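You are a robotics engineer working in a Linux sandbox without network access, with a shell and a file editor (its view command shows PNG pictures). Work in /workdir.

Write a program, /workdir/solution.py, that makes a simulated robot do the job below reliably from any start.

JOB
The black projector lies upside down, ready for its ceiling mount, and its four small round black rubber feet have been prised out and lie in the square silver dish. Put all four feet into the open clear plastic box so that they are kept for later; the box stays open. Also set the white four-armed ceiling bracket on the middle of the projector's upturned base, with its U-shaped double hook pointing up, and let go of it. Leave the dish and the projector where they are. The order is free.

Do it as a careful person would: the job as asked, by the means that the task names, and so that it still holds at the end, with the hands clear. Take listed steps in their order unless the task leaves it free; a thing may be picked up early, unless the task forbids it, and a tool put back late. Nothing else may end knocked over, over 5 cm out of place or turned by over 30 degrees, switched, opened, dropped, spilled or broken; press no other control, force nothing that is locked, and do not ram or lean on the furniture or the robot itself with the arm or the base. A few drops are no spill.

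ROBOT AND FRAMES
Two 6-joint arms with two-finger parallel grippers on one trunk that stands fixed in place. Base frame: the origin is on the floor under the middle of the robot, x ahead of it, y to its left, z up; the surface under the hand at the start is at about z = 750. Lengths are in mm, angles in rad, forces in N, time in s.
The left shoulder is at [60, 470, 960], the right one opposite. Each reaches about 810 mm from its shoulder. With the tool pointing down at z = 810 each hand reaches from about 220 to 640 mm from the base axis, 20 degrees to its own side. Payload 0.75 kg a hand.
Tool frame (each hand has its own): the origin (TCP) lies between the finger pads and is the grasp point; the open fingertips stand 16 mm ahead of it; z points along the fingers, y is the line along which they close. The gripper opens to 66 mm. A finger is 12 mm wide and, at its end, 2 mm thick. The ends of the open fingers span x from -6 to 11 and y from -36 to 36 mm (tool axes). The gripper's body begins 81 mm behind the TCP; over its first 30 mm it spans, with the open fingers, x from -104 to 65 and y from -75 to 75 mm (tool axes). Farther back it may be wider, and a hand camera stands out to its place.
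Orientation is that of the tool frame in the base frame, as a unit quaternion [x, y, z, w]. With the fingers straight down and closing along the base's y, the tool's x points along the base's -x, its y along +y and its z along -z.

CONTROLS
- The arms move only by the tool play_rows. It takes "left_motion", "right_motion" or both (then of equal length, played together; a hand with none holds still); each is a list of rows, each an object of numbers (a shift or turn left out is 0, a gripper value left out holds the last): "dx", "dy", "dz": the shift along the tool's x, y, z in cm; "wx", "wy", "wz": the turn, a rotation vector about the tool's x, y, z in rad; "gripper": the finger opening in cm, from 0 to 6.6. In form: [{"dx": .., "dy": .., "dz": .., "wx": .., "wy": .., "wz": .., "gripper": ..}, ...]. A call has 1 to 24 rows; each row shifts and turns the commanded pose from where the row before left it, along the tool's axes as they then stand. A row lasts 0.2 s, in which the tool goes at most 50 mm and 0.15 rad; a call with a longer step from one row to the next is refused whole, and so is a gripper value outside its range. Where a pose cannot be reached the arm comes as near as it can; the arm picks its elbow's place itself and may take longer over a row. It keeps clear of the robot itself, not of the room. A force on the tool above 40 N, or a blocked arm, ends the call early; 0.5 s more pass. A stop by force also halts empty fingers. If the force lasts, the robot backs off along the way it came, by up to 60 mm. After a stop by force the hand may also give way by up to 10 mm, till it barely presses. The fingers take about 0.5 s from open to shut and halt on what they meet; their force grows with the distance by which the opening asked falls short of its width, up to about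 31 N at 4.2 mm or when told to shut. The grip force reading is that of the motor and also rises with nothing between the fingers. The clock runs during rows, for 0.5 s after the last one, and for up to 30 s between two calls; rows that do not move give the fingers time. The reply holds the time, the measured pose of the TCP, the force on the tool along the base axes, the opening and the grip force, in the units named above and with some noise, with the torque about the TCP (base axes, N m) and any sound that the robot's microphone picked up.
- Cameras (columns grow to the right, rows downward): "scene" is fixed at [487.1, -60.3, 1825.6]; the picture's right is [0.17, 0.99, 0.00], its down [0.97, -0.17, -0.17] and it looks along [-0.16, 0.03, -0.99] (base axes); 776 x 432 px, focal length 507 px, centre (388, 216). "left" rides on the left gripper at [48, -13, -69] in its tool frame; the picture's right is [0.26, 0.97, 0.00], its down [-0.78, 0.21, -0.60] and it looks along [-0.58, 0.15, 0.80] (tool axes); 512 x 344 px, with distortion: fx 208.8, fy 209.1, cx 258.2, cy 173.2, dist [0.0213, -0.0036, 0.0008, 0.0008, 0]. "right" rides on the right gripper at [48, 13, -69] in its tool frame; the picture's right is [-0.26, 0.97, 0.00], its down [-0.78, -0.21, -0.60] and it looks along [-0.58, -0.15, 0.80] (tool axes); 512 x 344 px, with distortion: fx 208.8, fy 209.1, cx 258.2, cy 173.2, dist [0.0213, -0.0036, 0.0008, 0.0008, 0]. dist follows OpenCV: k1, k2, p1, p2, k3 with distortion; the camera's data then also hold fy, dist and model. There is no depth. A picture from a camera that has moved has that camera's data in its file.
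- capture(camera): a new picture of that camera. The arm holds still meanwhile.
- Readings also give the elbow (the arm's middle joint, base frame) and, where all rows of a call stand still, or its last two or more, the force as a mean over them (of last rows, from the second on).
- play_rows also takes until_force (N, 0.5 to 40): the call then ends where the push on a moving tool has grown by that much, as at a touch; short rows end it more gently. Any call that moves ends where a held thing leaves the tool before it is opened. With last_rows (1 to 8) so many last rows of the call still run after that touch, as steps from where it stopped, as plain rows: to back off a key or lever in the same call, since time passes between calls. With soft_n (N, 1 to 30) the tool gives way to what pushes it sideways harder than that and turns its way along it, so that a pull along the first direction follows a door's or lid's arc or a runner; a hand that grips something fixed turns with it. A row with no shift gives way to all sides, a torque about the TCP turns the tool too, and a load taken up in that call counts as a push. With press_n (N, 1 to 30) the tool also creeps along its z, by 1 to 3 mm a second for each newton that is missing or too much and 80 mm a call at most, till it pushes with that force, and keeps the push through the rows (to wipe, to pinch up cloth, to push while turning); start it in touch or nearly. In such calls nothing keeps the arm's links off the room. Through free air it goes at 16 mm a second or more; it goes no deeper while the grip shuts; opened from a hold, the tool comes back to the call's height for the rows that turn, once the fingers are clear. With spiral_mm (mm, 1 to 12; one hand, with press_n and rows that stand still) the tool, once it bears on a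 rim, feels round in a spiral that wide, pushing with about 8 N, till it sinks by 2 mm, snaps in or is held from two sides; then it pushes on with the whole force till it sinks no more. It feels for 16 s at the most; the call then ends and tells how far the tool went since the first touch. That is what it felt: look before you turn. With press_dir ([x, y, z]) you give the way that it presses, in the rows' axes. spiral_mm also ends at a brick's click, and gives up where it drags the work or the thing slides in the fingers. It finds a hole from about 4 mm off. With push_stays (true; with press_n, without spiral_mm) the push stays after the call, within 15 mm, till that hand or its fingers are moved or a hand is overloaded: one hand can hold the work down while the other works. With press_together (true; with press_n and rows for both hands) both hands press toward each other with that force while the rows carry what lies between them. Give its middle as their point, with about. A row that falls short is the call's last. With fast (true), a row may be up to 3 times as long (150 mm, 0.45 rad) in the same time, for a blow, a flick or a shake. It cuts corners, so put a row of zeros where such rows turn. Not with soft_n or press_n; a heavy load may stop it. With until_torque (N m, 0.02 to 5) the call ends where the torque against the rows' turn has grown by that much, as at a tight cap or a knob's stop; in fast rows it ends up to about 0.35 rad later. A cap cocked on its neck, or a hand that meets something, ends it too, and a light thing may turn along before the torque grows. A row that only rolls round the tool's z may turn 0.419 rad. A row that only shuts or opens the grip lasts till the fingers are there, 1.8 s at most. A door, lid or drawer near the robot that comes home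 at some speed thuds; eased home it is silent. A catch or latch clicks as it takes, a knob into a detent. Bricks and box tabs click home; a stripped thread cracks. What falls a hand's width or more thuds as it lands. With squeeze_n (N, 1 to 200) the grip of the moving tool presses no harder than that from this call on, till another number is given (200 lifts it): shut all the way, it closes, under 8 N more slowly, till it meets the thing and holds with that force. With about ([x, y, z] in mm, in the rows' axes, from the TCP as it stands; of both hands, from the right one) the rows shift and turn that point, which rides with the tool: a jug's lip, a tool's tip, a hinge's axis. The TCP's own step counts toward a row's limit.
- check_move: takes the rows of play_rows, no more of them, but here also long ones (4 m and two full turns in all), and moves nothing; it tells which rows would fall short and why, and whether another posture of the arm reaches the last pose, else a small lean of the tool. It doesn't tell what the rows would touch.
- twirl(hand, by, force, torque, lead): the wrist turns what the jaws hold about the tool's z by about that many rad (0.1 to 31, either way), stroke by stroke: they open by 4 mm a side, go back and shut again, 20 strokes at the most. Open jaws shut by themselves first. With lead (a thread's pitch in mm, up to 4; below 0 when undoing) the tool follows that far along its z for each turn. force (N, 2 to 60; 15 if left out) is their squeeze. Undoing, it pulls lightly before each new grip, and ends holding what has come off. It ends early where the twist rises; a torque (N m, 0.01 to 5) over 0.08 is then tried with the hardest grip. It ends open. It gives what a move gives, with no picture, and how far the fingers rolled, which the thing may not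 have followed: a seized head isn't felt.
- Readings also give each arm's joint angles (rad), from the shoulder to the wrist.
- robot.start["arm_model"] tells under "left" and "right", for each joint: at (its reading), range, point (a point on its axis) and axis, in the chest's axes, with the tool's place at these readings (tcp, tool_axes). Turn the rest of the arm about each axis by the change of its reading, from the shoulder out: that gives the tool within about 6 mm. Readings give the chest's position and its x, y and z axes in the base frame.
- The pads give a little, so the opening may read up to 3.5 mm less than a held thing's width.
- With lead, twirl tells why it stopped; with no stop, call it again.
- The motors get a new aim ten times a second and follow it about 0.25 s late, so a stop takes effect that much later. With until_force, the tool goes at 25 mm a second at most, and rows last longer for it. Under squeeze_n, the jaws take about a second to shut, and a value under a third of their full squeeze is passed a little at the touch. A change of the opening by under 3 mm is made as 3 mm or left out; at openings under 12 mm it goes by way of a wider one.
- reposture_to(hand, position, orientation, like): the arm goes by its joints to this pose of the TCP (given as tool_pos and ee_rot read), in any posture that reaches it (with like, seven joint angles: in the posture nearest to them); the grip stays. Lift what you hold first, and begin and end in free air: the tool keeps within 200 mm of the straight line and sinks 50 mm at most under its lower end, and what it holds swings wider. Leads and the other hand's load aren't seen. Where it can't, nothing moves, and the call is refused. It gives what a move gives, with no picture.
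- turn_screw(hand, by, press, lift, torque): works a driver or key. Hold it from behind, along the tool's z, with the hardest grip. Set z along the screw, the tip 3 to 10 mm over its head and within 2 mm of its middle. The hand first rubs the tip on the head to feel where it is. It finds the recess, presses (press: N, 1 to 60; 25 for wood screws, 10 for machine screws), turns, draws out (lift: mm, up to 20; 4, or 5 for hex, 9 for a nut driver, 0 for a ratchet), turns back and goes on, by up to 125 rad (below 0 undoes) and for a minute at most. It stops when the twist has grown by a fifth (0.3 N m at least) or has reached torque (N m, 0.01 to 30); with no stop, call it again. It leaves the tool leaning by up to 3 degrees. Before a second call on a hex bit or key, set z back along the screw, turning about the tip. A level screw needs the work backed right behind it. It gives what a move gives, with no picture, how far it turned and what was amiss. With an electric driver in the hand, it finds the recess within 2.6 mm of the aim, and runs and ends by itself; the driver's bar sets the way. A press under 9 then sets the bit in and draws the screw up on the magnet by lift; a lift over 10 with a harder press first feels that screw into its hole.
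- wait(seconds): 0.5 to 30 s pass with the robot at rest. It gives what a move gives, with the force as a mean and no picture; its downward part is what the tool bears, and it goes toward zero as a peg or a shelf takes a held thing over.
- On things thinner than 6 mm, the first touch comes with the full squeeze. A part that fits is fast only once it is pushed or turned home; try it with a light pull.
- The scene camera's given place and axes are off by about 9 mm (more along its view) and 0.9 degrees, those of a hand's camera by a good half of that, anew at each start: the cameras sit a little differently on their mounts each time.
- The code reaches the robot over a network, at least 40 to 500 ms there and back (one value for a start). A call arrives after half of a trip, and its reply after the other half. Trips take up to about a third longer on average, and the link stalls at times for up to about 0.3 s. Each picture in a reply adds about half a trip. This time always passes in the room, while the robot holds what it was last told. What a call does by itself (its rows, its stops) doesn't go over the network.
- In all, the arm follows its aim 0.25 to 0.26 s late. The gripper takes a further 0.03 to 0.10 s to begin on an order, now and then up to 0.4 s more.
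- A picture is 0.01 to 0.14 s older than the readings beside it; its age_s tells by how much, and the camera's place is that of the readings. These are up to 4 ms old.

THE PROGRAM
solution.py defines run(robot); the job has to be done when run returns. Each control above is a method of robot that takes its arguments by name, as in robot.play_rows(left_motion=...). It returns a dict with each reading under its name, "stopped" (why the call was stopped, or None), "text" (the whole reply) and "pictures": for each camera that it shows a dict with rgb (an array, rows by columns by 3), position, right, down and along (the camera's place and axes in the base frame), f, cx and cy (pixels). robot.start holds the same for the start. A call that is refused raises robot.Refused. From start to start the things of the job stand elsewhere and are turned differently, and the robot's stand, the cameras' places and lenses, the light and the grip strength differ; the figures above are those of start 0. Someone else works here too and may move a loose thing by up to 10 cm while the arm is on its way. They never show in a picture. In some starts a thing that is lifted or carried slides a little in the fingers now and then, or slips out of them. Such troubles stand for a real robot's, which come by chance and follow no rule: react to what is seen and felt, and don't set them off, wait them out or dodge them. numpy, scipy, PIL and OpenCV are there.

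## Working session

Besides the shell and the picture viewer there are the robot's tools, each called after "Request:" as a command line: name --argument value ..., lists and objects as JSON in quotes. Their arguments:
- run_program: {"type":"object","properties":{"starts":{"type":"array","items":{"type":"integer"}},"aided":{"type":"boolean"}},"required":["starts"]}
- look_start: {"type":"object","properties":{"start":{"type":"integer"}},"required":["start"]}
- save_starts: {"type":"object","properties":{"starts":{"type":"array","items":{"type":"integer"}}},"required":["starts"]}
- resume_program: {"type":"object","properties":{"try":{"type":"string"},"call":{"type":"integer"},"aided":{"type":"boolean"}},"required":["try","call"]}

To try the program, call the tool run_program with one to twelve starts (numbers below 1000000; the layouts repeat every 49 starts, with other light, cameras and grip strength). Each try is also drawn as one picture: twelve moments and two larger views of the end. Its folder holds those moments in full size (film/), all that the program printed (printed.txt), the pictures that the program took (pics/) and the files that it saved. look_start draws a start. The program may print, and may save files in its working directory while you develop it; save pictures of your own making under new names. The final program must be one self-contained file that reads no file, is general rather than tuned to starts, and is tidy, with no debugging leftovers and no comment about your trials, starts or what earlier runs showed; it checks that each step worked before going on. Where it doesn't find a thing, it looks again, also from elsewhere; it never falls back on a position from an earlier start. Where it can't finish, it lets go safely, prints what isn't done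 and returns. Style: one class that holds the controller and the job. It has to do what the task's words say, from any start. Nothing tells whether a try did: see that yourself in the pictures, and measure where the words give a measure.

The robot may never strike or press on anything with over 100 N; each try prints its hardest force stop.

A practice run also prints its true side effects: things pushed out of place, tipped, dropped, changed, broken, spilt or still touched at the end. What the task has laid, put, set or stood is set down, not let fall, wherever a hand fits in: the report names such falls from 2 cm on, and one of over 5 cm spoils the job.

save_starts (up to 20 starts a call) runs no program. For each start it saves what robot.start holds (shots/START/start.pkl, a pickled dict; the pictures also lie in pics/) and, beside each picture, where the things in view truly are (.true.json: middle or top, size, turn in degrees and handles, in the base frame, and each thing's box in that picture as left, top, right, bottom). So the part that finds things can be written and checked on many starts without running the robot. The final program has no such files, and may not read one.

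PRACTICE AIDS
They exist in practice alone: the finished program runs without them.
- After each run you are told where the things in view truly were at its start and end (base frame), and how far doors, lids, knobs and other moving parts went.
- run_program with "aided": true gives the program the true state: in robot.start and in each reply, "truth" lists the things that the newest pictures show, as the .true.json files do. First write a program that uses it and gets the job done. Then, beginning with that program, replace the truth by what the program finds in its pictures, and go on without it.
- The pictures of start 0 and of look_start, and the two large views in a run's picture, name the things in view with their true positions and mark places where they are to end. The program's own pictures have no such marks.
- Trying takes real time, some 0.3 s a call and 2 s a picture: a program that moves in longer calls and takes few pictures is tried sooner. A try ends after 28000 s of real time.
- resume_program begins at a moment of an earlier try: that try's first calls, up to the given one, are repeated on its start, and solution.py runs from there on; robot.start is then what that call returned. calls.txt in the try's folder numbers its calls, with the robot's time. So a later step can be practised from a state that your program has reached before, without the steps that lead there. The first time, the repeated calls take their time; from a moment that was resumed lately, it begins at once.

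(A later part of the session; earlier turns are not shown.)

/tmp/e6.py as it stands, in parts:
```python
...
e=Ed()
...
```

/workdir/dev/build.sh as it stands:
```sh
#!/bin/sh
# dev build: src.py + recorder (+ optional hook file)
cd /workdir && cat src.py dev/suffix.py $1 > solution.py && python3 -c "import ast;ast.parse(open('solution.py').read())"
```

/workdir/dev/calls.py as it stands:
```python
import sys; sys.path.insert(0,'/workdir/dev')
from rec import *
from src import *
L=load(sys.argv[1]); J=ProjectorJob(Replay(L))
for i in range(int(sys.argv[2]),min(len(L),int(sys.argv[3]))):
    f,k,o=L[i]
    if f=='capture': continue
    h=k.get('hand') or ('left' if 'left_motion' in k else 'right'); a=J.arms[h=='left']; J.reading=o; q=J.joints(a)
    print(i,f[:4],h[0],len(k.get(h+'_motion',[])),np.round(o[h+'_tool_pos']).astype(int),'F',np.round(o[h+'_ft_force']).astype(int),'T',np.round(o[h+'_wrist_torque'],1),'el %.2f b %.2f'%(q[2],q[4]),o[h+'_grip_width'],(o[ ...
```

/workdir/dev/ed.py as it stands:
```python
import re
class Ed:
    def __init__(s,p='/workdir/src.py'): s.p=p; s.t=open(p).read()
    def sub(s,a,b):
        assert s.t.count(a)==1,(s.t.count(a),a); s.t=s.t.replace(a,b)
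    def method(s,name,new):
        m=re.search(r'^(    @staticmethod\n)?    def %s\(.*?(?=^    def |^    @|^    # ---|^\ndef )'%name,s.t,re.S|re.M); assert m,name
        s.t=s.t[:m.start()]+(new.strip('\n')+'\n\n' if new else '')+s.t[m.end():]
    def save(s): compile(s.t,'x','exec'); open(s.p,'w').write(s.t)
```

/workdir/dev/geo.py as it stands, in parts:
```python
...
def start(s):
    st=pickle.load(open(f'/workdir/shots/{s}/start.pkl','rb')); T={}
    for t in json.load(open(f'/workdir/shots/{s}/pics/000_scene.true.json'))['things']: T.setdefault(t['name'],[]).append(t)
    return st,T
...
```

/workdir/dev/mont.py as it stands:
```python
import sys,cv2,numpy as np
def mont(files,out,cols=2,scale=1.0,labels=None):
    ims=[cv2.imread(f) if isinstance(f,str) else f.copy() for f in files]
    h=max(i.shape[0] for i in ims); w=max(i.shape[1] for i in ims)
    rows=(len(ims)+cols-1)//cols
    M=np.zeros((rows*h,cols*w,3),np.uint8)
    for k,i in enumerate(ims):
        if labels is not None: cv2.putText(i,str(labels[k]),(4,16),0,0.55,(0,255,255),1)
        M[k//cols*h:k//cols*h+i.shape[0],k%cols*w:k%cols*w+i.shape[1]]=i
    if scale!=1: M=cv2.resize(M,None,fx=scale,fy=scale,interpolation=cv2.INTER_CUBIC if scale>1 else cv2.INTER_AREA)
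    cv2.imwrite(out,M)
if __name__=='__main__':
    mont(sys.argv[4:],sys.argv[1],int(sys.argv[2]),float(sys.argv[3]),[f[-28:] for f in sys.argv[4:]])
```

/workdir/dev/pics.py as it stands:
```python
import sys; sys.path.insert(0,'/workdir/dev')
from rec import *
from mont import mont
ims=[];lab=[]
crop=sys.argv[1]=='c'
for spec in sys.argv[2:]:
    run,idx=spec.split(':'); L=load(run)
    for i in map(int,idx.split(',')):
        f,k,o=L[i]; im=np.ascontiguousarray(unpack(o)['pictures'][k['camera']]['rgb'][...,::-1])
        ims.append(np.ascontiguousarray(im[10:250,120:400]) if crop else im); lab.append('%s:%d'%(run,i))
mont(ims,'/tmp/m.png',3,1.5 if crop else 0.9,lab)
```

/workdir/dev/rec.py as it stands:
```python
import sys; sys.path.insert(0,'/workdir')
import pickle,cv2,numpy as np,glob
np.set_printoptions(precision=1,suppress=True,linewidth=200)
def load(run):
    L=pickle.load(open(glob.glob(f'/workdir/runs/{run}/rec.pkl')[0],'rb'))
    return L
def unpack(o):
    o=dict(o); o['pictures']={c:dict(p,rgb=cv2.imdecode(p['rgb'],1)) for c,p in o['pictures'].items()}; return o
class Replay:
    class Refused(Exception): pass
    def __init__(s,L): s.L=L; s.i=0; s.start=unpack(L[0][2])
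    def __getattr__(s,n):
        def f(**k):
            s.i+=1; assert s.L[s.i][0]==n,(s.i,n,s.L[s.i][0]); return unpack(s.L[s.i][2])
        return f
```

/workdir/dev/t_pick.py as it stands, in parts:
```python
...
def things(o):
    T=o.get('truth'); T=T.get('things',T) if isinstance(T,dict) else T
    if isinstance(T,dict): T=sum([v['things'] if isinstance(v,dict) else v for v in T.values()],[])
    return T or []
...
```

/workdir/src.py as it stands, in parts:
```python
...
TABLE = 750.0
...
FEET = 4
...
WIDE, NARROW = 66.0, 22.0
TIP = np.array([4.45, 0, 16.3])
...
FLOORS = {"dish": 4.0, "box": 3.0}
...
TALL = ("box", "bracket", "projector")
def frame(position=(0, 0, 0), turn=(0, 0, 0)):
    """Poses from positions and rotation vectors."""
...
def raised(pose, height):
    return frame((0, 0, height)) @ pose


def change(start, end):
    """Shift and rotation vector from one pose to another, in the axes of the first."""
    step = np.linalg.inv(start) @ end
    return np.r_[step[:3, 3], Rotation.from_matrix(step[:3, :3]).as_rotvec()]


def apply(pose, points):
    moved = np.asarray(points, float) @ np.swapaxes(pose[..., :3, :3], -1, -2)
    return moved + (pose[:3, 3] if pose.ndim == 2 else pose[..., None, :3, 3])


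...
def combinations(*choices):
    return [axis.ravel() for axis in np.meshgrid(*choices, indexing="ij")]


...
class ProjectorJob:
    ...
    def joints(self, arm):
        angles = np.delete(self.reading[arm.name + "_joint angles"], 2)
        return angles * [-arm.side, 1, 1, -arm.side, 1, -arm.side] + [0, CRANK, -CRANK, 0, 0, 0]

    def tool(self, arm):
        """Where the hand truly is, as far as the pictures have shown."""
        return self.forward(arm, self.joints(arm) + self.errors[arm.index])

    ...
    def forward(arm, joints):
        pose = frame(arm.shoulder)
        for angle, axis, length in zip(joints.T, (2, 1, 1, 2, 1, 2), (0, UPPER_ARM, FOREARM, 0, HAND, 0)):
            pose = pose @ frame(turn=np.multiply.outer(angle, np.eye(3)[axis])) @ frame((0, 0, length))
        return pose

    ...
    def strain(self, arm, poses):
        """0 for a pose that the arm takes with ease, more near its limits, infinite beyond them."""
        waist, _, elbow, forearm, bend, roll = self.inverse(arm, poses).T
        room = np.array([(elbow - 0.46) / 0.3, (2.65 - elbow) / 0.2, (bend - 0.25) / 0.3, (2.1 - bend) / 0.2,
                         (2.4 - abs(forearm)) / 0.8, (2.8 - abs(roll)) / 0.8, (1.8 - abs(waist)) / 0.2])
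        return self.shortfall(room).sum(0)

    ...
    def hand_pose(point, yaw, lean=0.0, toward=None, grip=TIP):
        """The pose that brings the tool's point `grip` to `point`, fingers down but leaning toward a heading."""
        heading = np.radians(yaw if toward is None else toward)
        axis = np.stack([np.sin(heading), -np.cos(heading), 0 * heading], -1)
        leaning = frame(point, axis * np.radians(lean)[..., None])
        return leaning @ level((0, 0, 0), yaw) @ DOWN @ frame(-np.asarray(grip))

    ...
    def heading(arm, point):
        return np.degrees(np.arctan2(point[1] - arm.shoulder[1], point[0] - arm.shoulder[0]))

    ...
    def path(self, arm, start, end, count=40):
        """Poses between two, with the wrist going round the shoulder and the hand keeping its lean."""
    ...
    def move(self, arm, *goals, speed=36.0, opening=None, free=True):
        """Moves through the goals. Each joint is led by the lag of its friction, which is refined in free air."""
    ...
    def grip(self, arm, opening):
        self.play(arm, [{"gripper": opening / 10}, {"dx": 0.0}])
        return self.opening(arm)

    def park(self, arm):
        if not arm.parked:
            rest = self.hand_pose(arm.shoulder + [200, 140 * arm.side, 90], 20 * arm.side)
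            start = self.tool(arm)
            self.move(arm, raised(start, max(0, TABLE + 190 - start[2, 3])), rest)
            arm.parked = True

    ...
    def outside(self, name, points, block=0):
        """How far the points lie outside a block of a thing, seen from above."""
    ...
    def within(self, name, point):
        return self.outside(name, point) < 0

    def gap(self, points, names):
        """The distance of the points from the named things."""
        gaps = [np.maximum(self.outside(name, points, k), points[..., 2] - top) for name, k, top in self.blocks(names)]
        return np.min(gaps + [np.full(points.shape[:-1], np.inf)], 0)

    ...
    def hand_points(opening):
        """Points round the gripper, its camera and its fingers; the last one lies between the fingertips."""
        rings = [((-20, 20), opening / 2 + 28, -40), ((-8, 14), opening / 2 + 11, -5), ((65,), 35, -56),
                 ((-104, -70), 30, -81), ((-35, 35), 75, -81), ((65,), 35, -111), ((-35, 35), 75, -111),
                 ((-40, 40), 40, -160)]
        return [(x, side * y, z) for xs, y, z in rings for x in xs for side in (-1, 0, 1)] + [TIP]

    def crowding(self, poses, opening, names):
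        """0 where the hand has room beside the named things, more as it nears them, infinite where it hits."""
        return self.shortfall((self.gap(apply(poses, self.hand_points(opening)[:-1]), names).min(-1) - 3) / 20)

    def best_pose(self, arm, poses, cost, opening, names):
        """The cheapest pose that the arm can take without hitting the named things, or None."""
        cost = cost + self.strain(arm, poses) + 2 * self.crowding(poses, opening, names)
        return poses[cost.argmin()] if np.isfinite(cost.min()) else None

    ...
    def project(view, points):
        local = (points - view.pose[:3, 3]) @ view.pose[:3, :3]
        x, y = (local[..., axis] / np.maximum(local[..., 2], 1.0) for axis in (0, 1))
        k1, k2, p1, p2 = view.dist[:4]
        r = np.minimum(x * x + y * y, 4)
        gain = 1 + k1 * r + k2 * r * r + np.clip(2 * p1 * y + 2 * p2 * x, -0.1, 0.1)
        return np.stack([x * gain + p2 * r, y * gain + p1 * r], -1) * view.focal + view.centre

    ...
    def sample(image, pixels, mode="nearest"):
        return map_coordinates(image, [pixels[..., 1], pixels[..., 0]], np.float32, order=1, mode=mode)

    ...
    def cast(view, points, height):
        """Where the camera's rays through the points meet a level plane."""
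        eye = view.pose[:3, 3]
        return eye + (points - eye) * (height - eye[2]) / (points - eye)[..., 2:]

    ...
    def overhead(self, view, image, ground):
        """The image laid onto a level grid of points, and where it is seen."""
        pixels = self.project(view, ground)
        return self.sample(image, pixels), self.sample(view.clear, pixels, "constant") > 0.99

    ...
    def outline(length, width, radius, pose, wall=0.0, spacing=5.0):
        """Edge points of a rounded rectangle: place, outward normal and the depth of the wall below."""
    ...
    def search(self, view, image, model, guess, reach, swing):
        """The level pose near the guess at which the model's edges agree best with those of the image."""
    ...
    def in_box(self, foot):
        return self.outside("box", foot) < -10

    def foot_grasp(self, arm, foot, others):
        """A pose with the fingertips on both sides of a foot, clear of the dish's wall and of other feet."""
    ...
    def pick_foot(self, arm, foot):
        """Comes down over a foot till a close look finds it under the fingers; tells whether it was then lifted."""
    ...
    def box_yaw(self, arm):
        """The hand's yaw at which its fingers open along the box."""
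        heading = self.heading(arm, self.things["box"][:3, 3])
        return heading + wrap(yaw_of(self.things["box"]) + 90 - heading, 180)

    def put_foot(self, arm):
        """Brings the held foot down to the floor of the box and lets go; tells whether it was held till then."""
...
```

View /tmp/m.png

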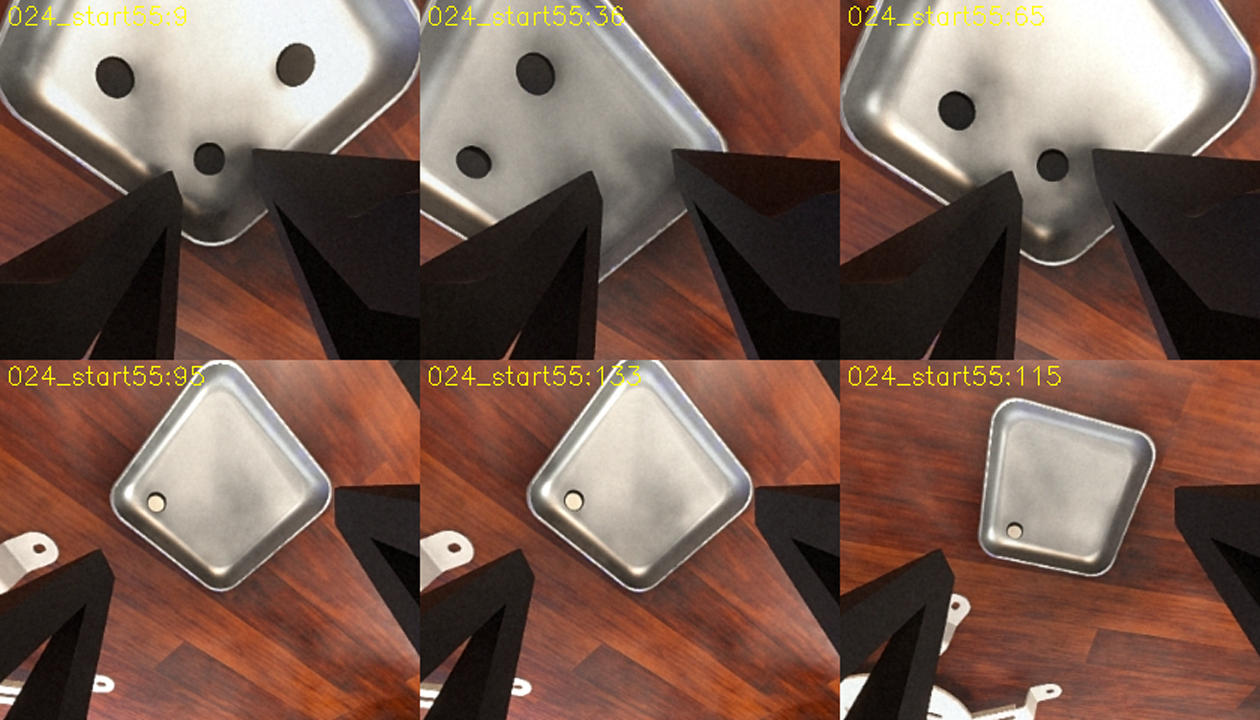

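```bash
cd /workdir; export OMP_NUM_THREADS=1; python3 dev/calls.py 024_start82 49 56; python3 - <<'E'
import sys; sys.path.insert(0,'/workdir/dev')
from t_pick import *
L=load('024_start82'); base=set(L[10][2])
for i in (51,52,53):
    o=L[i][2]; print(i,{k:o[k] for k in set(o)-base},o['t'],o['right_joint angles']); 
for r in L[52][1]['right_motion']: print({k:round(v,3) for k,v in r.items()})
L=load('024_start55'); o=L[128][2]; print({k:o[k] for k in set(o)-base},o['right_joint angles']); print(L[0][2]['arm_model']['right']['range'])
E
python3 dev/pics.py f 024_start55:127,103
```

```text
49 play r 5 [257 -53 769] F [2 2 0] T [-0.3  0.   0. ] el 1.45 b 0.82 21.6 
50 play r 5 [256 -53 770] F [ 3  5 -2] T [-0.1  0.   0.1] el 1.44 b 0.83 21.6 
51 play r 2 [256 -52 770] F [2 8 0] T [-0.4  0.1  0. ] el 1.44 b 0.83 8.8 
52 play r 7 [253 -50 770] F [3 9 1] T [-0.3  0.2  0. ] el 1.44 b 0.84 8.8 
53 play r 11 [259 -55 807] F [ 0  0 -1] T [-0.1 -0.  -0. ] el 1.44 b 0.92 8.8 
55 play r 11 [ 305 -256  851] F [ 4  3 -2] T [0.1 0.  0. ] el 1.97 b 0.84 8.8 
51 {'right_mean force': [2.84, 7.75, -0.38], 'left_mean force': [-0.06, 0.01, 0.08]} 90.8 [1.133, 0.641, 0.0, 1.639, -0.002, 0.831, 0.01]
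52 {} 92.8 [1.182, 0.644, 0.0, 1.634, -0.133, 0.84, 0.145]
53 {} 95.7 [1.1, 0.564, 0.0, 1.634, 0.072, 0.915, -0.41]
{'dx': 0.302, 'dy': 0.225, 'dz': 1.029, 'wx': 0.026, 'wy': 0.019, 'wz': -0.003}
{'dx': -0.011, 'dy': 0.117, 'dz': 0.058, 'wx': 0.043, 'wy': 0.001, 'wz': -0.002}
{'dx': 0.026, 'dy': 0.123, 'dz': 0.045, 'wx': 0.043, 'wy': 0.001, 'wz': -0.002}
{'dx': 0.047, 'dy': 0.124, 'dz': 0.002, 'wx': 0.043, 'wy': 0.001, 'wz': -0.002}
{'dx': 0.0}
{'dx': 0.0}
{'dx': -0.258, 'dy': -0.2, 'dz': -0.87, 'wx': -0.003, 'wy': -0.018, 'wz': 0.006}
{'right hand out of reach, approached as far as the arm can': "row 4 (row 4: the arm would meet the robot's body; short by 10.0 mm and 0.0 rad)"} [0.209, -0.286, 0.0, 2.754, 0.042, 0.71, -0.002]
[[-3.05433, 3.05433], [-1.81514, 1.22173], [0.0, 0.0], [0.03491, 3.10669], [-3.05433, 3.05433], [-1.8326, 2.19911], [-3.05433, 3.05433]]
```

View /tmp/m.png

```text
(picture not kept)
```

```bash
cd /workdir; cat > solution.py <<'E'
def run(robot):
    for rows in ([{"wx":0.16,"dy":0.5,"dz":1.1,"dx":0.3}],[{"wx":0.3,"dz":1.1}],[{"wx":-0.3,"dz":1.1}],[{"wx":0.3,"dz":-3}],[{"dy":3}],[{"dy":-3}],[{"dy":6}],[{"dz":3}],[{"dz":5}]):
        r=robot.check_move(right_motion=rows); print(rows,r['text'][:260].replace('\n',' | '))
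E
```

```text
(no output)
```

Request:
resume_program --try "024_start82" --call 51 --aided true

```text
start 82: the program ran to its end; ended at 92 s after 9 calls; force stops 0; side effects: foot is still touched; picture: runs/025_start82/film.png
truly, at the start (base frame, mm): rubber foot middle [262.0, -32.0, 756.0], turned -90.0 degrees; food box middle [303.0, -249.0, 780.0], turned 163.0 degrees; rubber foot middle [262.0, -68.0, 756.0], turned -90.0 degrees; rubber foot middle [298.0, -32.0, 756.0], turned -90.0 degrees; rubber foot middle [298.0, -68.0, 756.0], turned -90.0 degrees; ceiling bracket middle [510.0, -150.0, 775.0], turned -90.0 degrees; projector middle [390.0, 310.0, 810.0], turned -20.0 degrees; screw dish middle [280.0, -50.0, 756.0], turned -90.0 degrees; lens cap middle [413.0, 136.0, 822.0], turned -20.0 degrees; focus ring middle [416.0, 145.0, 822.0], turned to 20.0 degrees (shut 0.0, open 120.0); tilt foot middle [372.0, 215.0, 857.0], turned -20.0 degrees; second bracket arm middle [494.0, -67.0, 767.0], slid to -0.0 (shut -48.0, open 22.0); first bracket arm middle [431.0, -135.0, 767.0], slid to 0.0 (shut -46.0, open 24.0); first arm pivot middle [452.0, -147.0, 774.0], turned to 0.0 degrees (shut -60.0, open 40.0); bracket yoke middle [510.0, -149.0, 792.0], turned to 0.0 degrees (shut 0.0, open 360.0); third arm pivot middle [568.0, -153.0, 774.0], turned to -0.0 degrees (shut -60.0, open 40.0)
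truly, at the end (base frame, mm): food box middle [303.0, -249.0, 780.0], turned 163.0 degrees; rubber foot middle [259.0, -63.0, 756.0], turned -95.0 degrees; ceiling bracket middle [510.0, -150.0, 775.0], turned -90.0 degrees; projector middle [390.0, 310.0, 810.0], turned -20.0 degrees; screw dish middle [277.0, -48.0, 756.0], turned -95.0 degrees; first bracket arm middle [431.0, -135.0, 767.0], slid to 0.0 (shut -46.0, open 24.0); first arm pivot middle [452.0, -147.0, 774.0], turned to 0.0 degrees (shut -60.0, open 40.0); second bracket arm middle [494.0, -67.0, 767.0], slid to -0.0 (shut -48.0, open 22.0); second arm pivot middle [507.0, -89.0, 774.0], turned to 0.0 degrees (shut -60.0, open 40.0); lens cap middle [413.0, 136.0, 822.0], turned -20.0 degrees; focus ring middle [416.0, 145.0, 822.0], turned to 20.0 degrees (shut 0.0, open 120.0); bracket yoke middle [510.0, -149.0, 792.0], turned to 0.0 degrees (shut 0.0, open 360.0); fourth arm pivot middle [513.0, -210.0, 774.0], turned to -0.0 degrees (shut -60.0, open 40.0); tilt foot middle [372.0, 215.0, 857.0], turned -20.0 degrees; fourth bracket arm middle [526.0, -233.0, 767.0], slid to 0.0 (shut -48.0, open 22.0); third arm pivot middle [568.0, -153.0, 774.0], turned to -0.0 degrees (shut -60.0, open 40.0)
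truly, parts that move: focus ring turns from 0 (shut) to 120 (open) degrees: 20 at the start, 20 to 20 on the way, 20 at the end; second bracket arm slides from -48 (shut) to 22 (open) mm: -0 at the start, -0 to -0 on the way, -0 at the end; first bracket arm slides from -46 (shut) to 24 (open) mm: 0 at the start, 0 to 0 on the way, 0 at the end; first arm pivot turns from -60 (shut) to 40 (open) degrees: 0 at the start, 0 to 0 on the way, 0 at the end; bracket yoke turns from 0 (shut) to 360 (open) degrees: 0 at the start, 0 to 0 on the way, 0 at the end; third arm pivot turns from -60 (shut) to 40 (open) degrees: -0 at the start, -0 to -0 on the way, -0 at the end; fourth arm pivot turns from -60 (shut) to 40 (open) degrees: -0 at the start, -0 to -0 on the way, -0 at the end; fourth bracket arm slides from -48 (shut) to 22 (open) mm: 0 at the start, 0 to 0 on the way, 0 at the end
[{'wx': 0.16, 'dy': 0.5, 'dz': 1.1, 'dx': 0.3}] every row is in reach
[{'wx': 0.3, 'dz': 1.1}] right hand would fall short: row 1 (row 1: the arm would meet the robot's body; short by 5.0 mm and 0.14 rad; no clear posture reaches the last pose from here; it does with the tool turned by [-0.07, 0.244, -0.035] rad about the base axes)
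[{'wx': -0.3, 'dz': 1.1}] every row is in reach
[{'wx': 0.3, 'dz': -3}] every row is in reach
[{'dy': 3}] every row is in reach
[{'dy': -3}] every row is in reach
[{'dy': 6}] right hand would fall short: row 1 (row 1: the arm would meet the robot's body; short by 16.0 mm and 0.0 rad; no clear posture reaches the last pose from here; it does with the tool turned by [-0.175, 0.489, 0.017] rad about the base axes)
[{'dz': 3}] every row is in reach
[{'dz': 5}] every row is in reach
```

```bash
cd /workdir; export OMP_NUM_THREADS=1; python3 - <<'E'
import sys; sys.path.insert(0,'/workdir/dev')
from t_pick import *
import geo,cv2
for r in ('024_start82','024_start55','024_start74','023_start53'):
    L=load(r); p=L[0][2]['pictures']['scene']; print(r,p['position'],p['along'],p['f'],L[0][2]['chest position'])
for s in range(0,35,2): p=geo.start(s)[0]['pictures']['scene']; print(s,np.round(p['position']),round(p['f']),end='; ')
E
ls runs/025_start82/film; python3 dev/pics.py f 024_start82:5
```

```text
024_start82 [ -30.3   94.6 1773.5] [ 0.32 -0.12 -0.94] 593.5 [0.1, 0.1, 960.0]
024_start55 [ 123.3  257.2 1899.9] [ 0.09 -0.2  -0.98] 318.7 [0.1, 0.2, 959.9]
024_start74 [ 684.8   81.  1824.7] [-0.33  0.04 -0.94] 499.3 [0.0, -0.2, 960.1]
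023_start53 [ -35.   -34.8 1786.7] [ 0.27 -0.02 -0.96] 524.0 [-0.1, -0.1, 960.1]
0 [ 487.  -60. 1826.] 507; 2 [ 654. -309. 2147.] 557; 4 [ -39.  108. 1773.] 418; 6 [ 128.   33. 1913.] 343; 8 [ 382.   95. 1832.] 489; 10 [  35.   63. 1848.] 561; 12 [ 583.   22. 1771.] 481; 14 [ 816. -115. 2155.] 594; 16 [ 698.  190. 1802.] 490; 18 [ 541. -211. 1760.] 393; 20 [ 513.   11. 1837.] 527; 22 [ 708. -229. 2101.] 594; 24 [ 644.  132. 1776.] 452; 26 [ 462.    3. 2208.] 594; 28 [ 116.  180. 1824.] 539; 30 [ 789.  265. 2178.] 594; 32 [ 617.  -72. 1839.] 469; 34 [ 241.   64. 1881.] 517; 00_0s.png
01_6s.png
02_19s.png
03_25s.png
04_37s.png
05_42s.png
06_56s.png
07_62s.png
08_73s.png
09_80s.png
10_91s.png
11_92s.png
```

View /workdir/runs/025_start82/film.png

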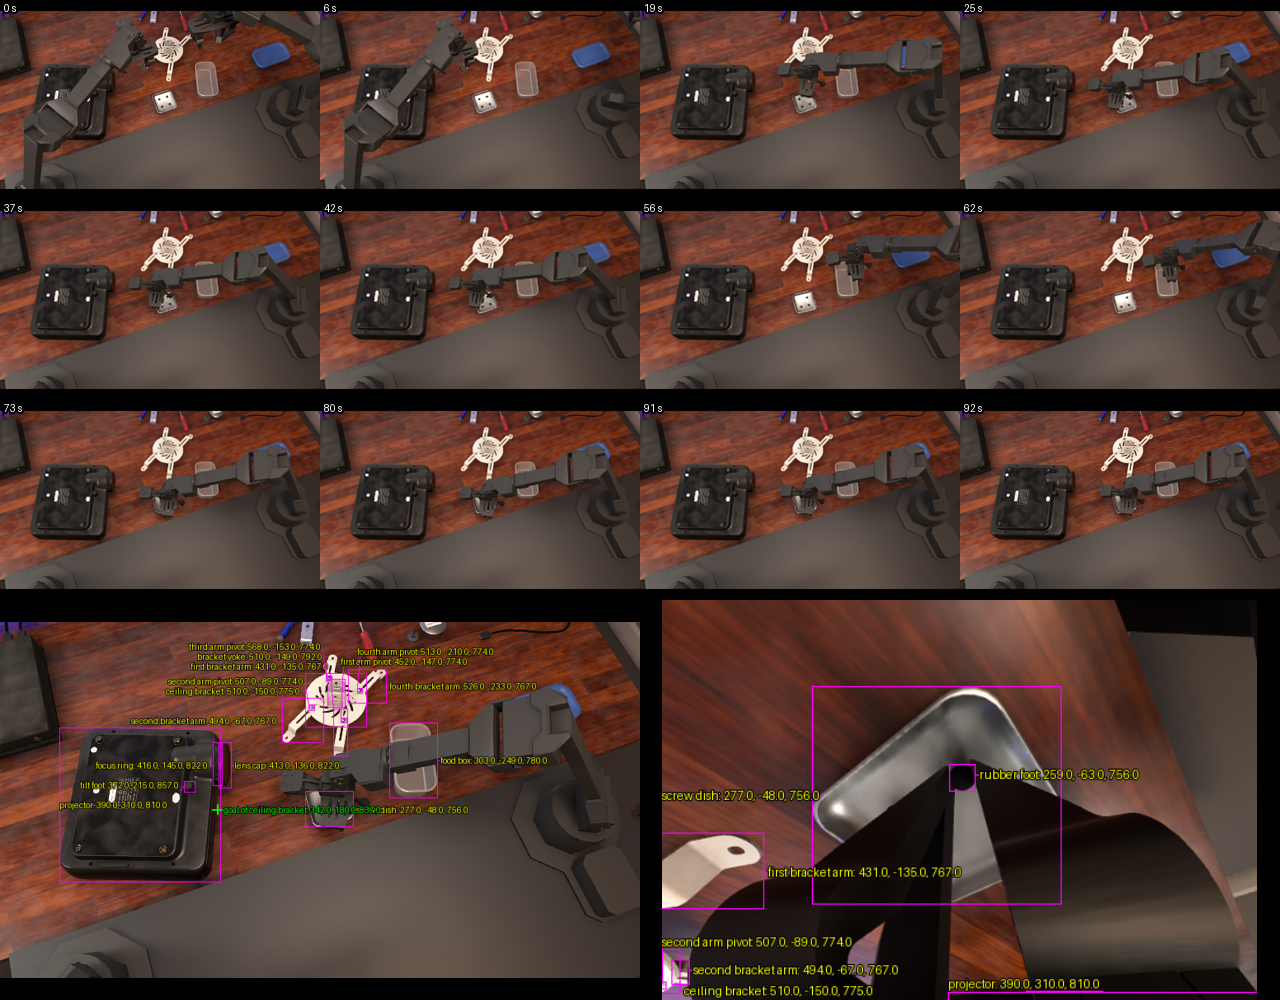

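```bash
cd /workdir; cat > dev/h_keep.py <<'E'
import re
def _hook(J):
    def go():
        log=open('exp.txt','w')
        for a in J.arms: J.park(a)
        arm=J.arms[0]; P0=J.forward(arm,arm.command)
        def row(a,b): return dict(zip(("dx","dy","dz","wx","wy","wz"),(change(a,b)/[10,10,10,1,1,1]).tolist()))
        for y in (-60,-250):
          for z in (754,790,830,870):
            for yaw,lean in ((0,0),(45,0),(90,0),(-45,0),(135,0),(45,25)):
                A=J.hand_pose((330,y,z),yaw,lean,60); B=frame((-250,0,0))@A; M=raised(A,100)
                t=J.robot.check_move(right_motion=[row(P0,M),row(M,A),row(A,B)])['text']
                m=re.search(r'row (\d): ([^;]*); short by ([\d.]+) mm',t)
                if not m: print(y,z,yaw,lean,'free',file=log); continue
                E=frame((float(m[3]),0,0))@B; p=apply(E,J.hand_points(WIDE)); k=p[:,0].argmin()
                print(y,z,yaw,lean,m[1],m[2][-12:],'tip x',round(80+float(m[3])),'min pt',p[k].round(),file=log)
    J.run=go
E
sh dev/build.sh dev/h_keep.py
```

```text
(no output)
```

Request:
run_program --starts '[82]' --aided true

```text
start 82: the program ran to its end; ended at 16 s after 52 calls; force stops 0; side effects: none; picture: runs/026_start82/film.png
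truly, at the start (base frame, mm): rubber foot middle [262.0, -32.0, 756.0], turned -90.0 degrees; food box middle [303.0, -249.0, 780.0], turned 163.0 degrees; rubber foot middle [262.0, -68.0, 756.0], turned -90.0 degrees; rubber foot middle [298.0, -32.0, 756.0], turned -90.0 degrees; rubber foot middle [298.0, -68.0, 756.0], turned -90.0 degrees; ceiling bracket middle [510.0, -150.0, 775.0], turned -90.0 degrees; projector middle [390.0, 310.0, 810.0], turned -20.0 degrees; screw dish middle [280.0, -50.0, 756.0], turned -90.0 degrees; lens cap middle [413.0, 136.0, 822.0], turned -20.0 degrees; focus ring middle [416.0, 145.0, 822.0], turned to 20.0 degrees (shut 0.0, open 120.0); tilt foot middle [372.0, 215.0, 857.0], turned -20.0 degrees; second bracket arm middle [494.0, -67.0, 767.0], slid to -0.0 (shut -48.0, open 22.0); first bracket arm middle [431.0, -135.0, 767.0], slid to 0.0 (shut -46.0, open 24.0); first arm pivot middle [452.0, -147.0, 774.0], turned to 0.0 degrees (shut -60.0, open 40.0); bracket yoke middle [510.0, -149.0, 792.0], turned to 0.0 degrees (shut 0.0, open 360.0); third arm pivot middle [568.0, -153.0, 774.0], turned to -0.0 degrees (shut -60.0, open 40.0)
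truly, at the end (base frame, mm): food box middle [303.0, -249.0, 780.0], turned 163.0 degrees; rubber foot middle [298.0, -68.0, 756.0], turned -90.0 degrees; ceiling bracket middle [510.0, -150.0, 775.0], turned -90.0 degrees; projector middle [390.0, 310.0, 810.0], turned -20.0 degrees; screw dish middle [280.0, -50.0, 756.0], turned -90.0 degrees; lid middle [330.0, -600.0, 763.0], turned -90.0 degrees; dust filter middle [268.0, 387.0, 817.0], turned -20.0 degrees; video lead plug middle [570.0, -570.0, 755.0], turned 0.0 degrees
truly, parts that move: focus ring turns from 0 (shut) to 120 (open) degrees: 20 at the start, 20 to 20 on the way, 20 at the end; second bracket arm slides from -48 (shut) to 22 (open) mm: -0 at the start, -0 to -0 on the way, -0 at the end; first bracket arm slides from -46 (shut) to 24 (open) mm: 0 at the start, 0 to 0 on the way, 0 at the end; first arm pivot turns from -60 (shut) to 40 (open) degrees: 0 at the start, 0 to 0 on the way, 0 at the end; bracket yoke turns from 0 (shut) to 360 (open) degrees: 0 at the start, 0 to 0 on the way, 0 at the end; third arm pivot turns from -60 (shut) to 40 (open) degrees: -0 at the start, -0 to -0 on the way, -0 at the end
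calls 53 seated False cpu 0 feet 0
```

```bash
cd /workdir; cat runs/026_start82/exp.txt
```

```text
-60 754 0 0 3 robot's body tip x 200 min pt [139. -95. 826.]
-60 754 45 0 3 robot's body tip x 234 min pt [159. -29. 851.]
-60 754 90 0 3 robot's body tip x 236 min pt [161. -21. 851.]
-60 754 -45 0 3 robot's body tip x 234 min pt [159. -91. 851.]
-60 754 135 0 3 robot's body tip x 242 min pt [144.  -5. 851.]
-60 754 45 25 3 robot's body tip x 252 min pt [151. -74. 865.]
-60 790 0 0 3 robot's body tip x 189 min pt [128. -95. 862.]
-60 790 45 0 3 robot's body tip x 223 min pt [148. -29. 887.]
-60 790 90 0 3 robot's body tip x 231 min pt [156. -21. 887.]
-60 790 -45 0 3 robot's body tip x 223 min pt [148. -91. 887.]
-60 790 135 0 3 robot's body tip x 231 min pt [133.  -5. 887.]
-60 790 45 25 3 robot's body tip x 234 min pt [133. -74. 901.]
-60 830 0 0 3 robot's body tip x 182 min pt [121. -95. 957.]
-60 830 45 0 3 robot's body tip x 206 min pt [131. -29. 927.]
-60 830 90 0 3 robot's body tip x 213 min pt [138. -21. 927.]
-60 830 -45 0 3 robot's body tip x 206 min pt [131. -91. 927.]
-60 830 135 0 3 robot's body tip x 209 min pt [111.  -5. 927.]
-60 830 45 25 3 robot's body tip x 206 min pt [105. -74. 941.]
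-60 870 0 0 free
-60 870 45 0 free
-60 870 90 0 free
-60 870 -45 0 free
-60 870 135 0 free
-60 870 45 25 free
-250 754 0 0 3 robot's body tip x 203 min pt [ 142. -285.  826.]
-250 754 45 0 3 robot's body tip x 238 min pt [ 163. -219.  851.]
-250 754 90 0 3 robot's body tip x 236 min pt [ 161. -211.  851.]
-250 754 -45 0 3 robot's body tip x 238 min pt [ 163. -281.  851.]
-250 754 135 0 3 robot's body tip x 242 min pt [ 144. -195.  851.]
-250 754 45 25 3 robot's body tip x 253 min pt [ 152. -264.  865.]
-250 790 0 0 3 robot's body tip x 193 min pt [ 132. -285.  862.]
-250 790 45 0 3 robot's body tip x 226 min pt [ 151. -219.  887.]
-250 790 90 0 3 robot's body tip x 231 min pt [ 156. -211.  887.]
-250 790 -45 0 3 robot's body tip x 226 min pt [ 151. -281.  887.]
-250 790 135 0 3 robot's body tip x 231 min pt [ 133. -195.  887.]
-250 790 45 25 3 robot's body tip x 238 min pt [ 137. -264.  901.]
-250 830 0 0 3 robot's body tip x 184 min pt [ 123. -285.  957.]
-250 830 45 0 3 robot's body tip x 209 min pt [ 134. -219.  927.]
-250 830 90 0 3 robot's body tip x 213 min pt [ 138. -211.  927.]
-250 830 -45 0 3 robot's body tip x 209 min pt [ 134. -281.  927.]
-250 830 135 0 3 robot's body tip x 209 min pt [ 111. -195.  927.]
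-250 830 45 25 3 robot's body tip x 209 min pt [ 108. -264.  941.]
-250 870 0 0 free
-250 870 45 0 free
-250 870 90 0 free
-250 870 -45 0 free
-250 870 135 0 free
-250 870 45 25 free
```

```bash
cd /workdir; cat > dev/t_lag.py <<'E'
import sys,re,numpy as np
for run in sys.argv[1:]:
    A=[];B=[];E=[]
    for l in open(f'/workdir/runs/{run}/trace.txt'):
        m=re.search(r'^\s*(\d+).* err (\[.*?\]) rot (\S+) lag (\[\[.*\]\]) g (\S+)',l)
        if m:
            (B if 30<float(m[5])<45 else A).append(np.abs(eval(m[4])).max(0)); E.append((round(np.linalg.norm(eval(m[2]))),float(m[3]),int(m[1])))
    print(run,np.max(A,0),np.max(B,0) if B else '',sorted(E)[-2:],sorted(E,key=lambda e:e[1])[-2:])
E
python3 dev/t_lag.py $(ls runs | grep -E "^0(18|22|23|24)")
```

```text
018_start17 [3 7 6 5 9 6]  [(4, 0.5, 80), (5, 0.5, 18)] [(2, 0.5, 123), (1, 0.6, 3)]
018_start19 [5 8 7 7 8 7] [ 1  3  5 15  4  3] [(8, 0.7, 136), (12, 1.0, 137)] [(5, 1.2, 162), (7, 1.2, 163)]
018_start27 [7 8 8 7 6 5] [ 1  3  2 13  4  4] [(9, 0.9, 127), (16, 1.4, 128)] [(8, 1.1, 154), (16, 1.4, 128)]
018_start31 [ 3  9 11  4 10  9] [ 2  9 11  8  8  4] [(13, 1.8, 181), (14, 1.4, 156)] [(14, 1.4, 156), (13, 1.8, 181)]
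018_start4 [ 9 12 18 10 17  9] [ 4  5  9 11  5  4] [(9, 1.0, 403), (13, 1.0, 404)] [(4, 1.0, 567), (7, 1.2, 601)]
018_start9 [7 5 7 4 8 7] [1 3 4 8 4 3] [(9, 1.2, 178), (11, 1.3, 152)] [(9, 1.2, 178), (11, 1.3, 152)]
022_start11 [4 8 8 7 8 5] [ 1  5  2 10  5  3] [(7, 0.9, 109), (11, 1.1, 110)] [(5, 1.0, 137), (11, 1.1, 110)]
022_start13 [ 3  9 11  3  9  4] [1 7 6 8 5 9] [(10, 1.3, 116), (10, 1.4, 140)] [(10, 1.4, 140), (3, 1.5, 138)]
022_start17 [3 5 5 5 8 5] [1 6 4 7 6 4] [(13, 0.8, 140), (14, 0.4, 167)] [(9, 0.9, 178), (10, 1.5, 126)]
022_start20 [ 9  9 14  7  8 12] [ 2 10 12 10  6  4] [(13, 1.7, 183), (14, 1.1, 203)] [(5, 1.6, 229), (13, 1.7, 183)]
022_start4 [ 3 11 17  8  8  4] [ 3  6 16  7  8  4] [(8, 1.1, 158), (12, 1.1, 132)] [(12, 1.1, 132), (8, 1.1, 158)]
022_start9 [ 7 10  5  6  8  7] [3 4 5 8 2 2] [(8, 1.4, 139), (10, 0.7, 117)] [(6, 1.3, 138), (8, 1.4, 139)]
023_start20 [7 6 8 4 6 8]  [(5, 0.5, 35), (5, 0.6, 16)] [(4, 0.6, 15), (5, 0.6, 16)]
023_start53 [ 4 13 10  4 10  6]  [(7, 0.9, 20), (8, 0.9, 156)] [(7, 0.9, 20), (8, 0.9, 156)]
024_start55 [ 7  9 14  6  9  7]  [(5, 0.6, 15), (6, 0.6, 77)] [(3, 0.6, 138), (1, 0.7, 394)]
024_start74 [ 4  9 11  4 11  9]  [(5, 0.5, 78), (6, 0.3, 58)] [(4, 0.5, 113), (4, 0.6, 8)]
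024_start82 [40 34 22 40 13 40]  [(14, 2.6, 69), (24, 4.5, 417)] [(4, 3.6, 53), (24, 4.5, 417)]
```

```bash
cd /workdir; cp src.py dev/src_v3.py; cat > /tmp/e.py <<'E'
import sys; sys.path.insert(0,'dev')
from ed import Ed
e=Ed()
e.sub('''STRENGTH = 1115.0  # the greatest lever at which a shoulder lifts the bracket
''','''STRENGTH = 1115.0  # the greatest lever at which a shoulder lifts the bracket
TRUNK_FRONT, TRUNK_TOP = 165.0, 920.0
''')
e.sub('''        room = np.array([(elbow - 0.46) / 0.3, (2.65 - elbow) / 0.2, (bend - 0.25) / 0.3, (2.1 - bend) / 0.2,
                         (2.4 - abs(forearm)) / 0.8, (2.8 - abs(roll)) / 0.8, (1.8 - abs(waist)) / 0.2])
''','''        x, _, z = apply(poses, self.hand_points(NARROW)).T
        room = np.array([(elbow - 0.46) / 0.3, (2.65 - elbow) / 0.2, (bend - 0.25) / 0.3, (2.1 - bend) / 0.2,
                         (2.4 - abs(forearm)) / 0.8, (2.8 - abs(roll)) / 0.8, (1.8 - abs(waist)) / 0.2,
                         np.maximum(x - TRUNK_FRONT, z - TRUNK_TOP).min(0) / 25])
''')
e.sub('''            short = np.clip(angles[-1] - self.joints(arm), -0.02, 0.02)
            arm.extra_lag[loaded] += short * (0.15 + 0.35 * np.array([1 - forward, forward]))
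            arm.extra_lag = np.clip(arm.extra_lag, -0.04, 0.04)
''','''            self.refine_lag(arm, angles[-1] - self.joints(arm), forward, loaded)

    @staticmethod
    def refine_lag(arm, short, forward, loaded):
        """Learns from how far the joints fell short. More than friction explains means that the command is lost."""
        extra = arm.extra_lag[loaded]
        if not loaded and np.abs(short + extra).max() > 0.04:
            arm.command, arm.extra_lag = None, np.zeros_like(arm.extra_lag)
        else:
            gain = 0.15 + 0.35 * np.array([1 - forward, forward])
            arm.extra_lag[loaded] = np.clip(extra + gain * np.clip(short, -0.02, 0.02), -0.04, 0.04)
''')
e.sub('''        return poses[self.gap(apply(poses, self.hand_points(NARROW)), TALL).min(1).argmax()]''',
'''        return poses[(self.strain(arm, poses) + 2 * self.crowding(poses, NARROW, TALL)).argmin()]''')
e.sub('''            leans = np.arange(0, 13.0)
            poses = self.hand_pose(spot, self.box_yaw(arm), leans, self.heading(arm, spot), (0, 0, TIP[2] - 50))
            goal = self.best_pose(arm, poses, leans / 4, NARROW, ("bracket", "projector"))
''','''            leans, inward = combinations(np.arange(0, 13.0), (0, 0.3, 1))
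            spots = spot + np.outer(inward, (self.things["box"][:3, 3] - spot) * [1, 1, 0])
            poses = self.hand_pose(spots, self.box_yaw(arm), leans, self.heading(arm, spot), (0, 0, TIP[2] - 50))
            goal = self.best_pose(arm, poses, leans / 4 + 3 * inward, NARROW, ("bracket", "projector"))
''')
e.sub("light=np.maximum(red, blue), pale=green - 0.45 * red,","light=np.maximum(red, blue), green=green,\n            pale=green - 0.45 * red,")
e.sub("pale=green - 0.45 * red,\n            redness=","pale=green - 0.45 * red, redness=")
e.method('feet_in','''
    def black_spots(self, view, ground, step):
        """Yields the middles of small round black spots; reflections differ from them by a blurred rim."""
        sharp, grey = (0.2, 0.2) if view.arm else (0.0, 0.4)
        light, seen = self.overhead(view, view.light, ground)
        disc = cv2.getStructuringElement(cv2.MORPH_ELLIPSE, (int(20 / step) + 1,) * 2)
        shade = light / (cv2.morphologyEx(light, cv2.MORPH_CLOSE, disc) + 1)
        sharpness = np.hypot(*np.gradient(np.log(light + 5), step))
        for limit in (0.62, 0.5, 0.4):
            _, labels, boxes, _ = cv2.connectedComponentsWithStats(np.uint8((shade < limit) & seen))
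            areas = boxes[:, 4] * step ** 2
            for k in np.flatnonzero((areas > 35) & (areas < 190)):
                spot = ground[labels == k]
                rim = cv2.morphologyEx(np.uint8(labels == k), cv2.MORPH_GRADIENT, np.ones((3, 3))) > 0
                short, long = 4 * np.sqrt(np.abs(np.linalg.eigvalsh(np.cov(spot[:, :2].T))))
                round_ = short > 5.5 and long < 17 and areas[k] > 0.92 * np.pi * short * long / 4
                black = self.sample(view.redness, self.project(view, spot.mean(0)[None]))[0] < grey
                if round_ and black and np.median(sharpness[rim]) > sharp:
                    yield spot.mean(0)

    def pale_spots(self, view, ground, step):
        """Yields the middles of small pale discs with a darker rim: the glued faces of feet that lie upside down."""
        green, seen = self.overhead(view, view.green, ground)
        x, y, _ = self.ground((0, 0, 0), int(6 / step), step).T
        radius, sector = np.hypot(x, y), np.round(np.arctan2(y, x) * 6 / np.pi) % 12
        face = cv2.erode(green, np.uint8(radius <= 2.5))
        rim = [cv2.erode(green, np.uint8((sector == k) & (np.abs(radius - 5) <= 1))) for k in range(12)]
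        count, labels = cv2.connectedComponents(np.uint8(seen & (np.max(rim, 0) + 10 < 0.85 * face)))
        for k in range(1, count):
            yield ground[labels == k].mean(0)

    def feet_in(self, view, centre, reach):
        """The places of the feet that a picture shows round a point: in the dish, in the box or on bare wood."""
        step = 0.5 if view.arm else 1.0
        ground = self.ground((*centre[:2], TABLE + 5), int(reach / step), step)
        feet = []
        for spots, height in ((self.black_spots, 2.5), (self.pale_spots, 5.0)):
            for spot in spots(view, ground, step):
                floor = max([0] + [FLOORS[name] for name in FLOORS if self.within(name, spot)])
                around = self.project(view, self.outline(22, 22, 11, frame(spot))[:, :3])
                place = self.cast(view, spot, TABLE + floor + height) - [0, 0, height]
                if (floor or np.percentile(self.sample(view.redness, around), 30) > 0.15) and not (
                        -7 < self.outside("dish", place) < 0 or self.gap(place, ("projector", "bracket")) < 0
                        or any(np.linalg.norm(place - foot) < 7 for foot in feet)):
                    feet.append(place)
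        return feet
''')
e.sub('''            if not self.pick_foot(arm, foot):
                self.missed_spots.append(foot)
            elif self.put_foot(arm):
                self.feet_in_box += 1
''','''            self.tried_spots.append(foot)
            if self.pick_foot(arm, foot) and self.put_foot(arm):
                self.feet_in_box += 1
''')
e.sub("self.missed_spots = []","self.tried_spots = []")
e.method('loose_feet','''
    def loose_feet(self, view, centre, reach):
        """The feet outside the box that a picture shows, nearest first."""
        feet = [foot for foot in (self.feet_in(view, centre, reach) if view else []) if not self.in_box(foot)]
        return sorted(feet, key=lambda foot: np.linalg.norm(foot - centre))
''')
e.sub('''            if self.foot_grasp(arm, foot, []) is None:
                continue
''','''            tries = sum(np.linalg.norm(foot - spot) < 6 for spot in self.tried_spots)
            if tries >= 3 or self.foot_grasp(arm, foot, []) is None:
                continue
''')
e.sub('''        if can_stow and self.feet_in_box < FEET:
''','''        if can_stow and self.feet_in_box < FEET:
            self.tried_spots.clear()
''')
e.save()
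E
python3 /tmp/e.py
cat > dev/h_drop.py <<'E'
def _hook(J):
    put=J.put_foot; rng=np.random.default_rng(int(abs(J.reading['pictures']['scene']['position'][0])*10)); n=[0]
    def put2(arm):
        n[0]+=1
        if n[0] in (1,2,3,4,6):
            t=J.tool(arm); s=[0.1,0.45,1.0,rng.uniform(0.2,0.8),0,rng.uniform(0,1)][n[0]-1]
            g=frame((J.things['box']-t)[:3,3]*[s,s,0]+[0,0,55])@t@frame(TIP,(rng.uniform(-.3,.3),rng.uniform(0,.5),0))@frame(-TIP)
            J.move(arm,raised(t,55),g); J.grip(arm,10.5); J.grip(arm,0)
        return put(arm)
    J.put_foot=put2
    def mb(): return True
    J.move_bracket=mb
E
sh dev/build.sh dev/h_drop.py
```

```text
(no output)
```

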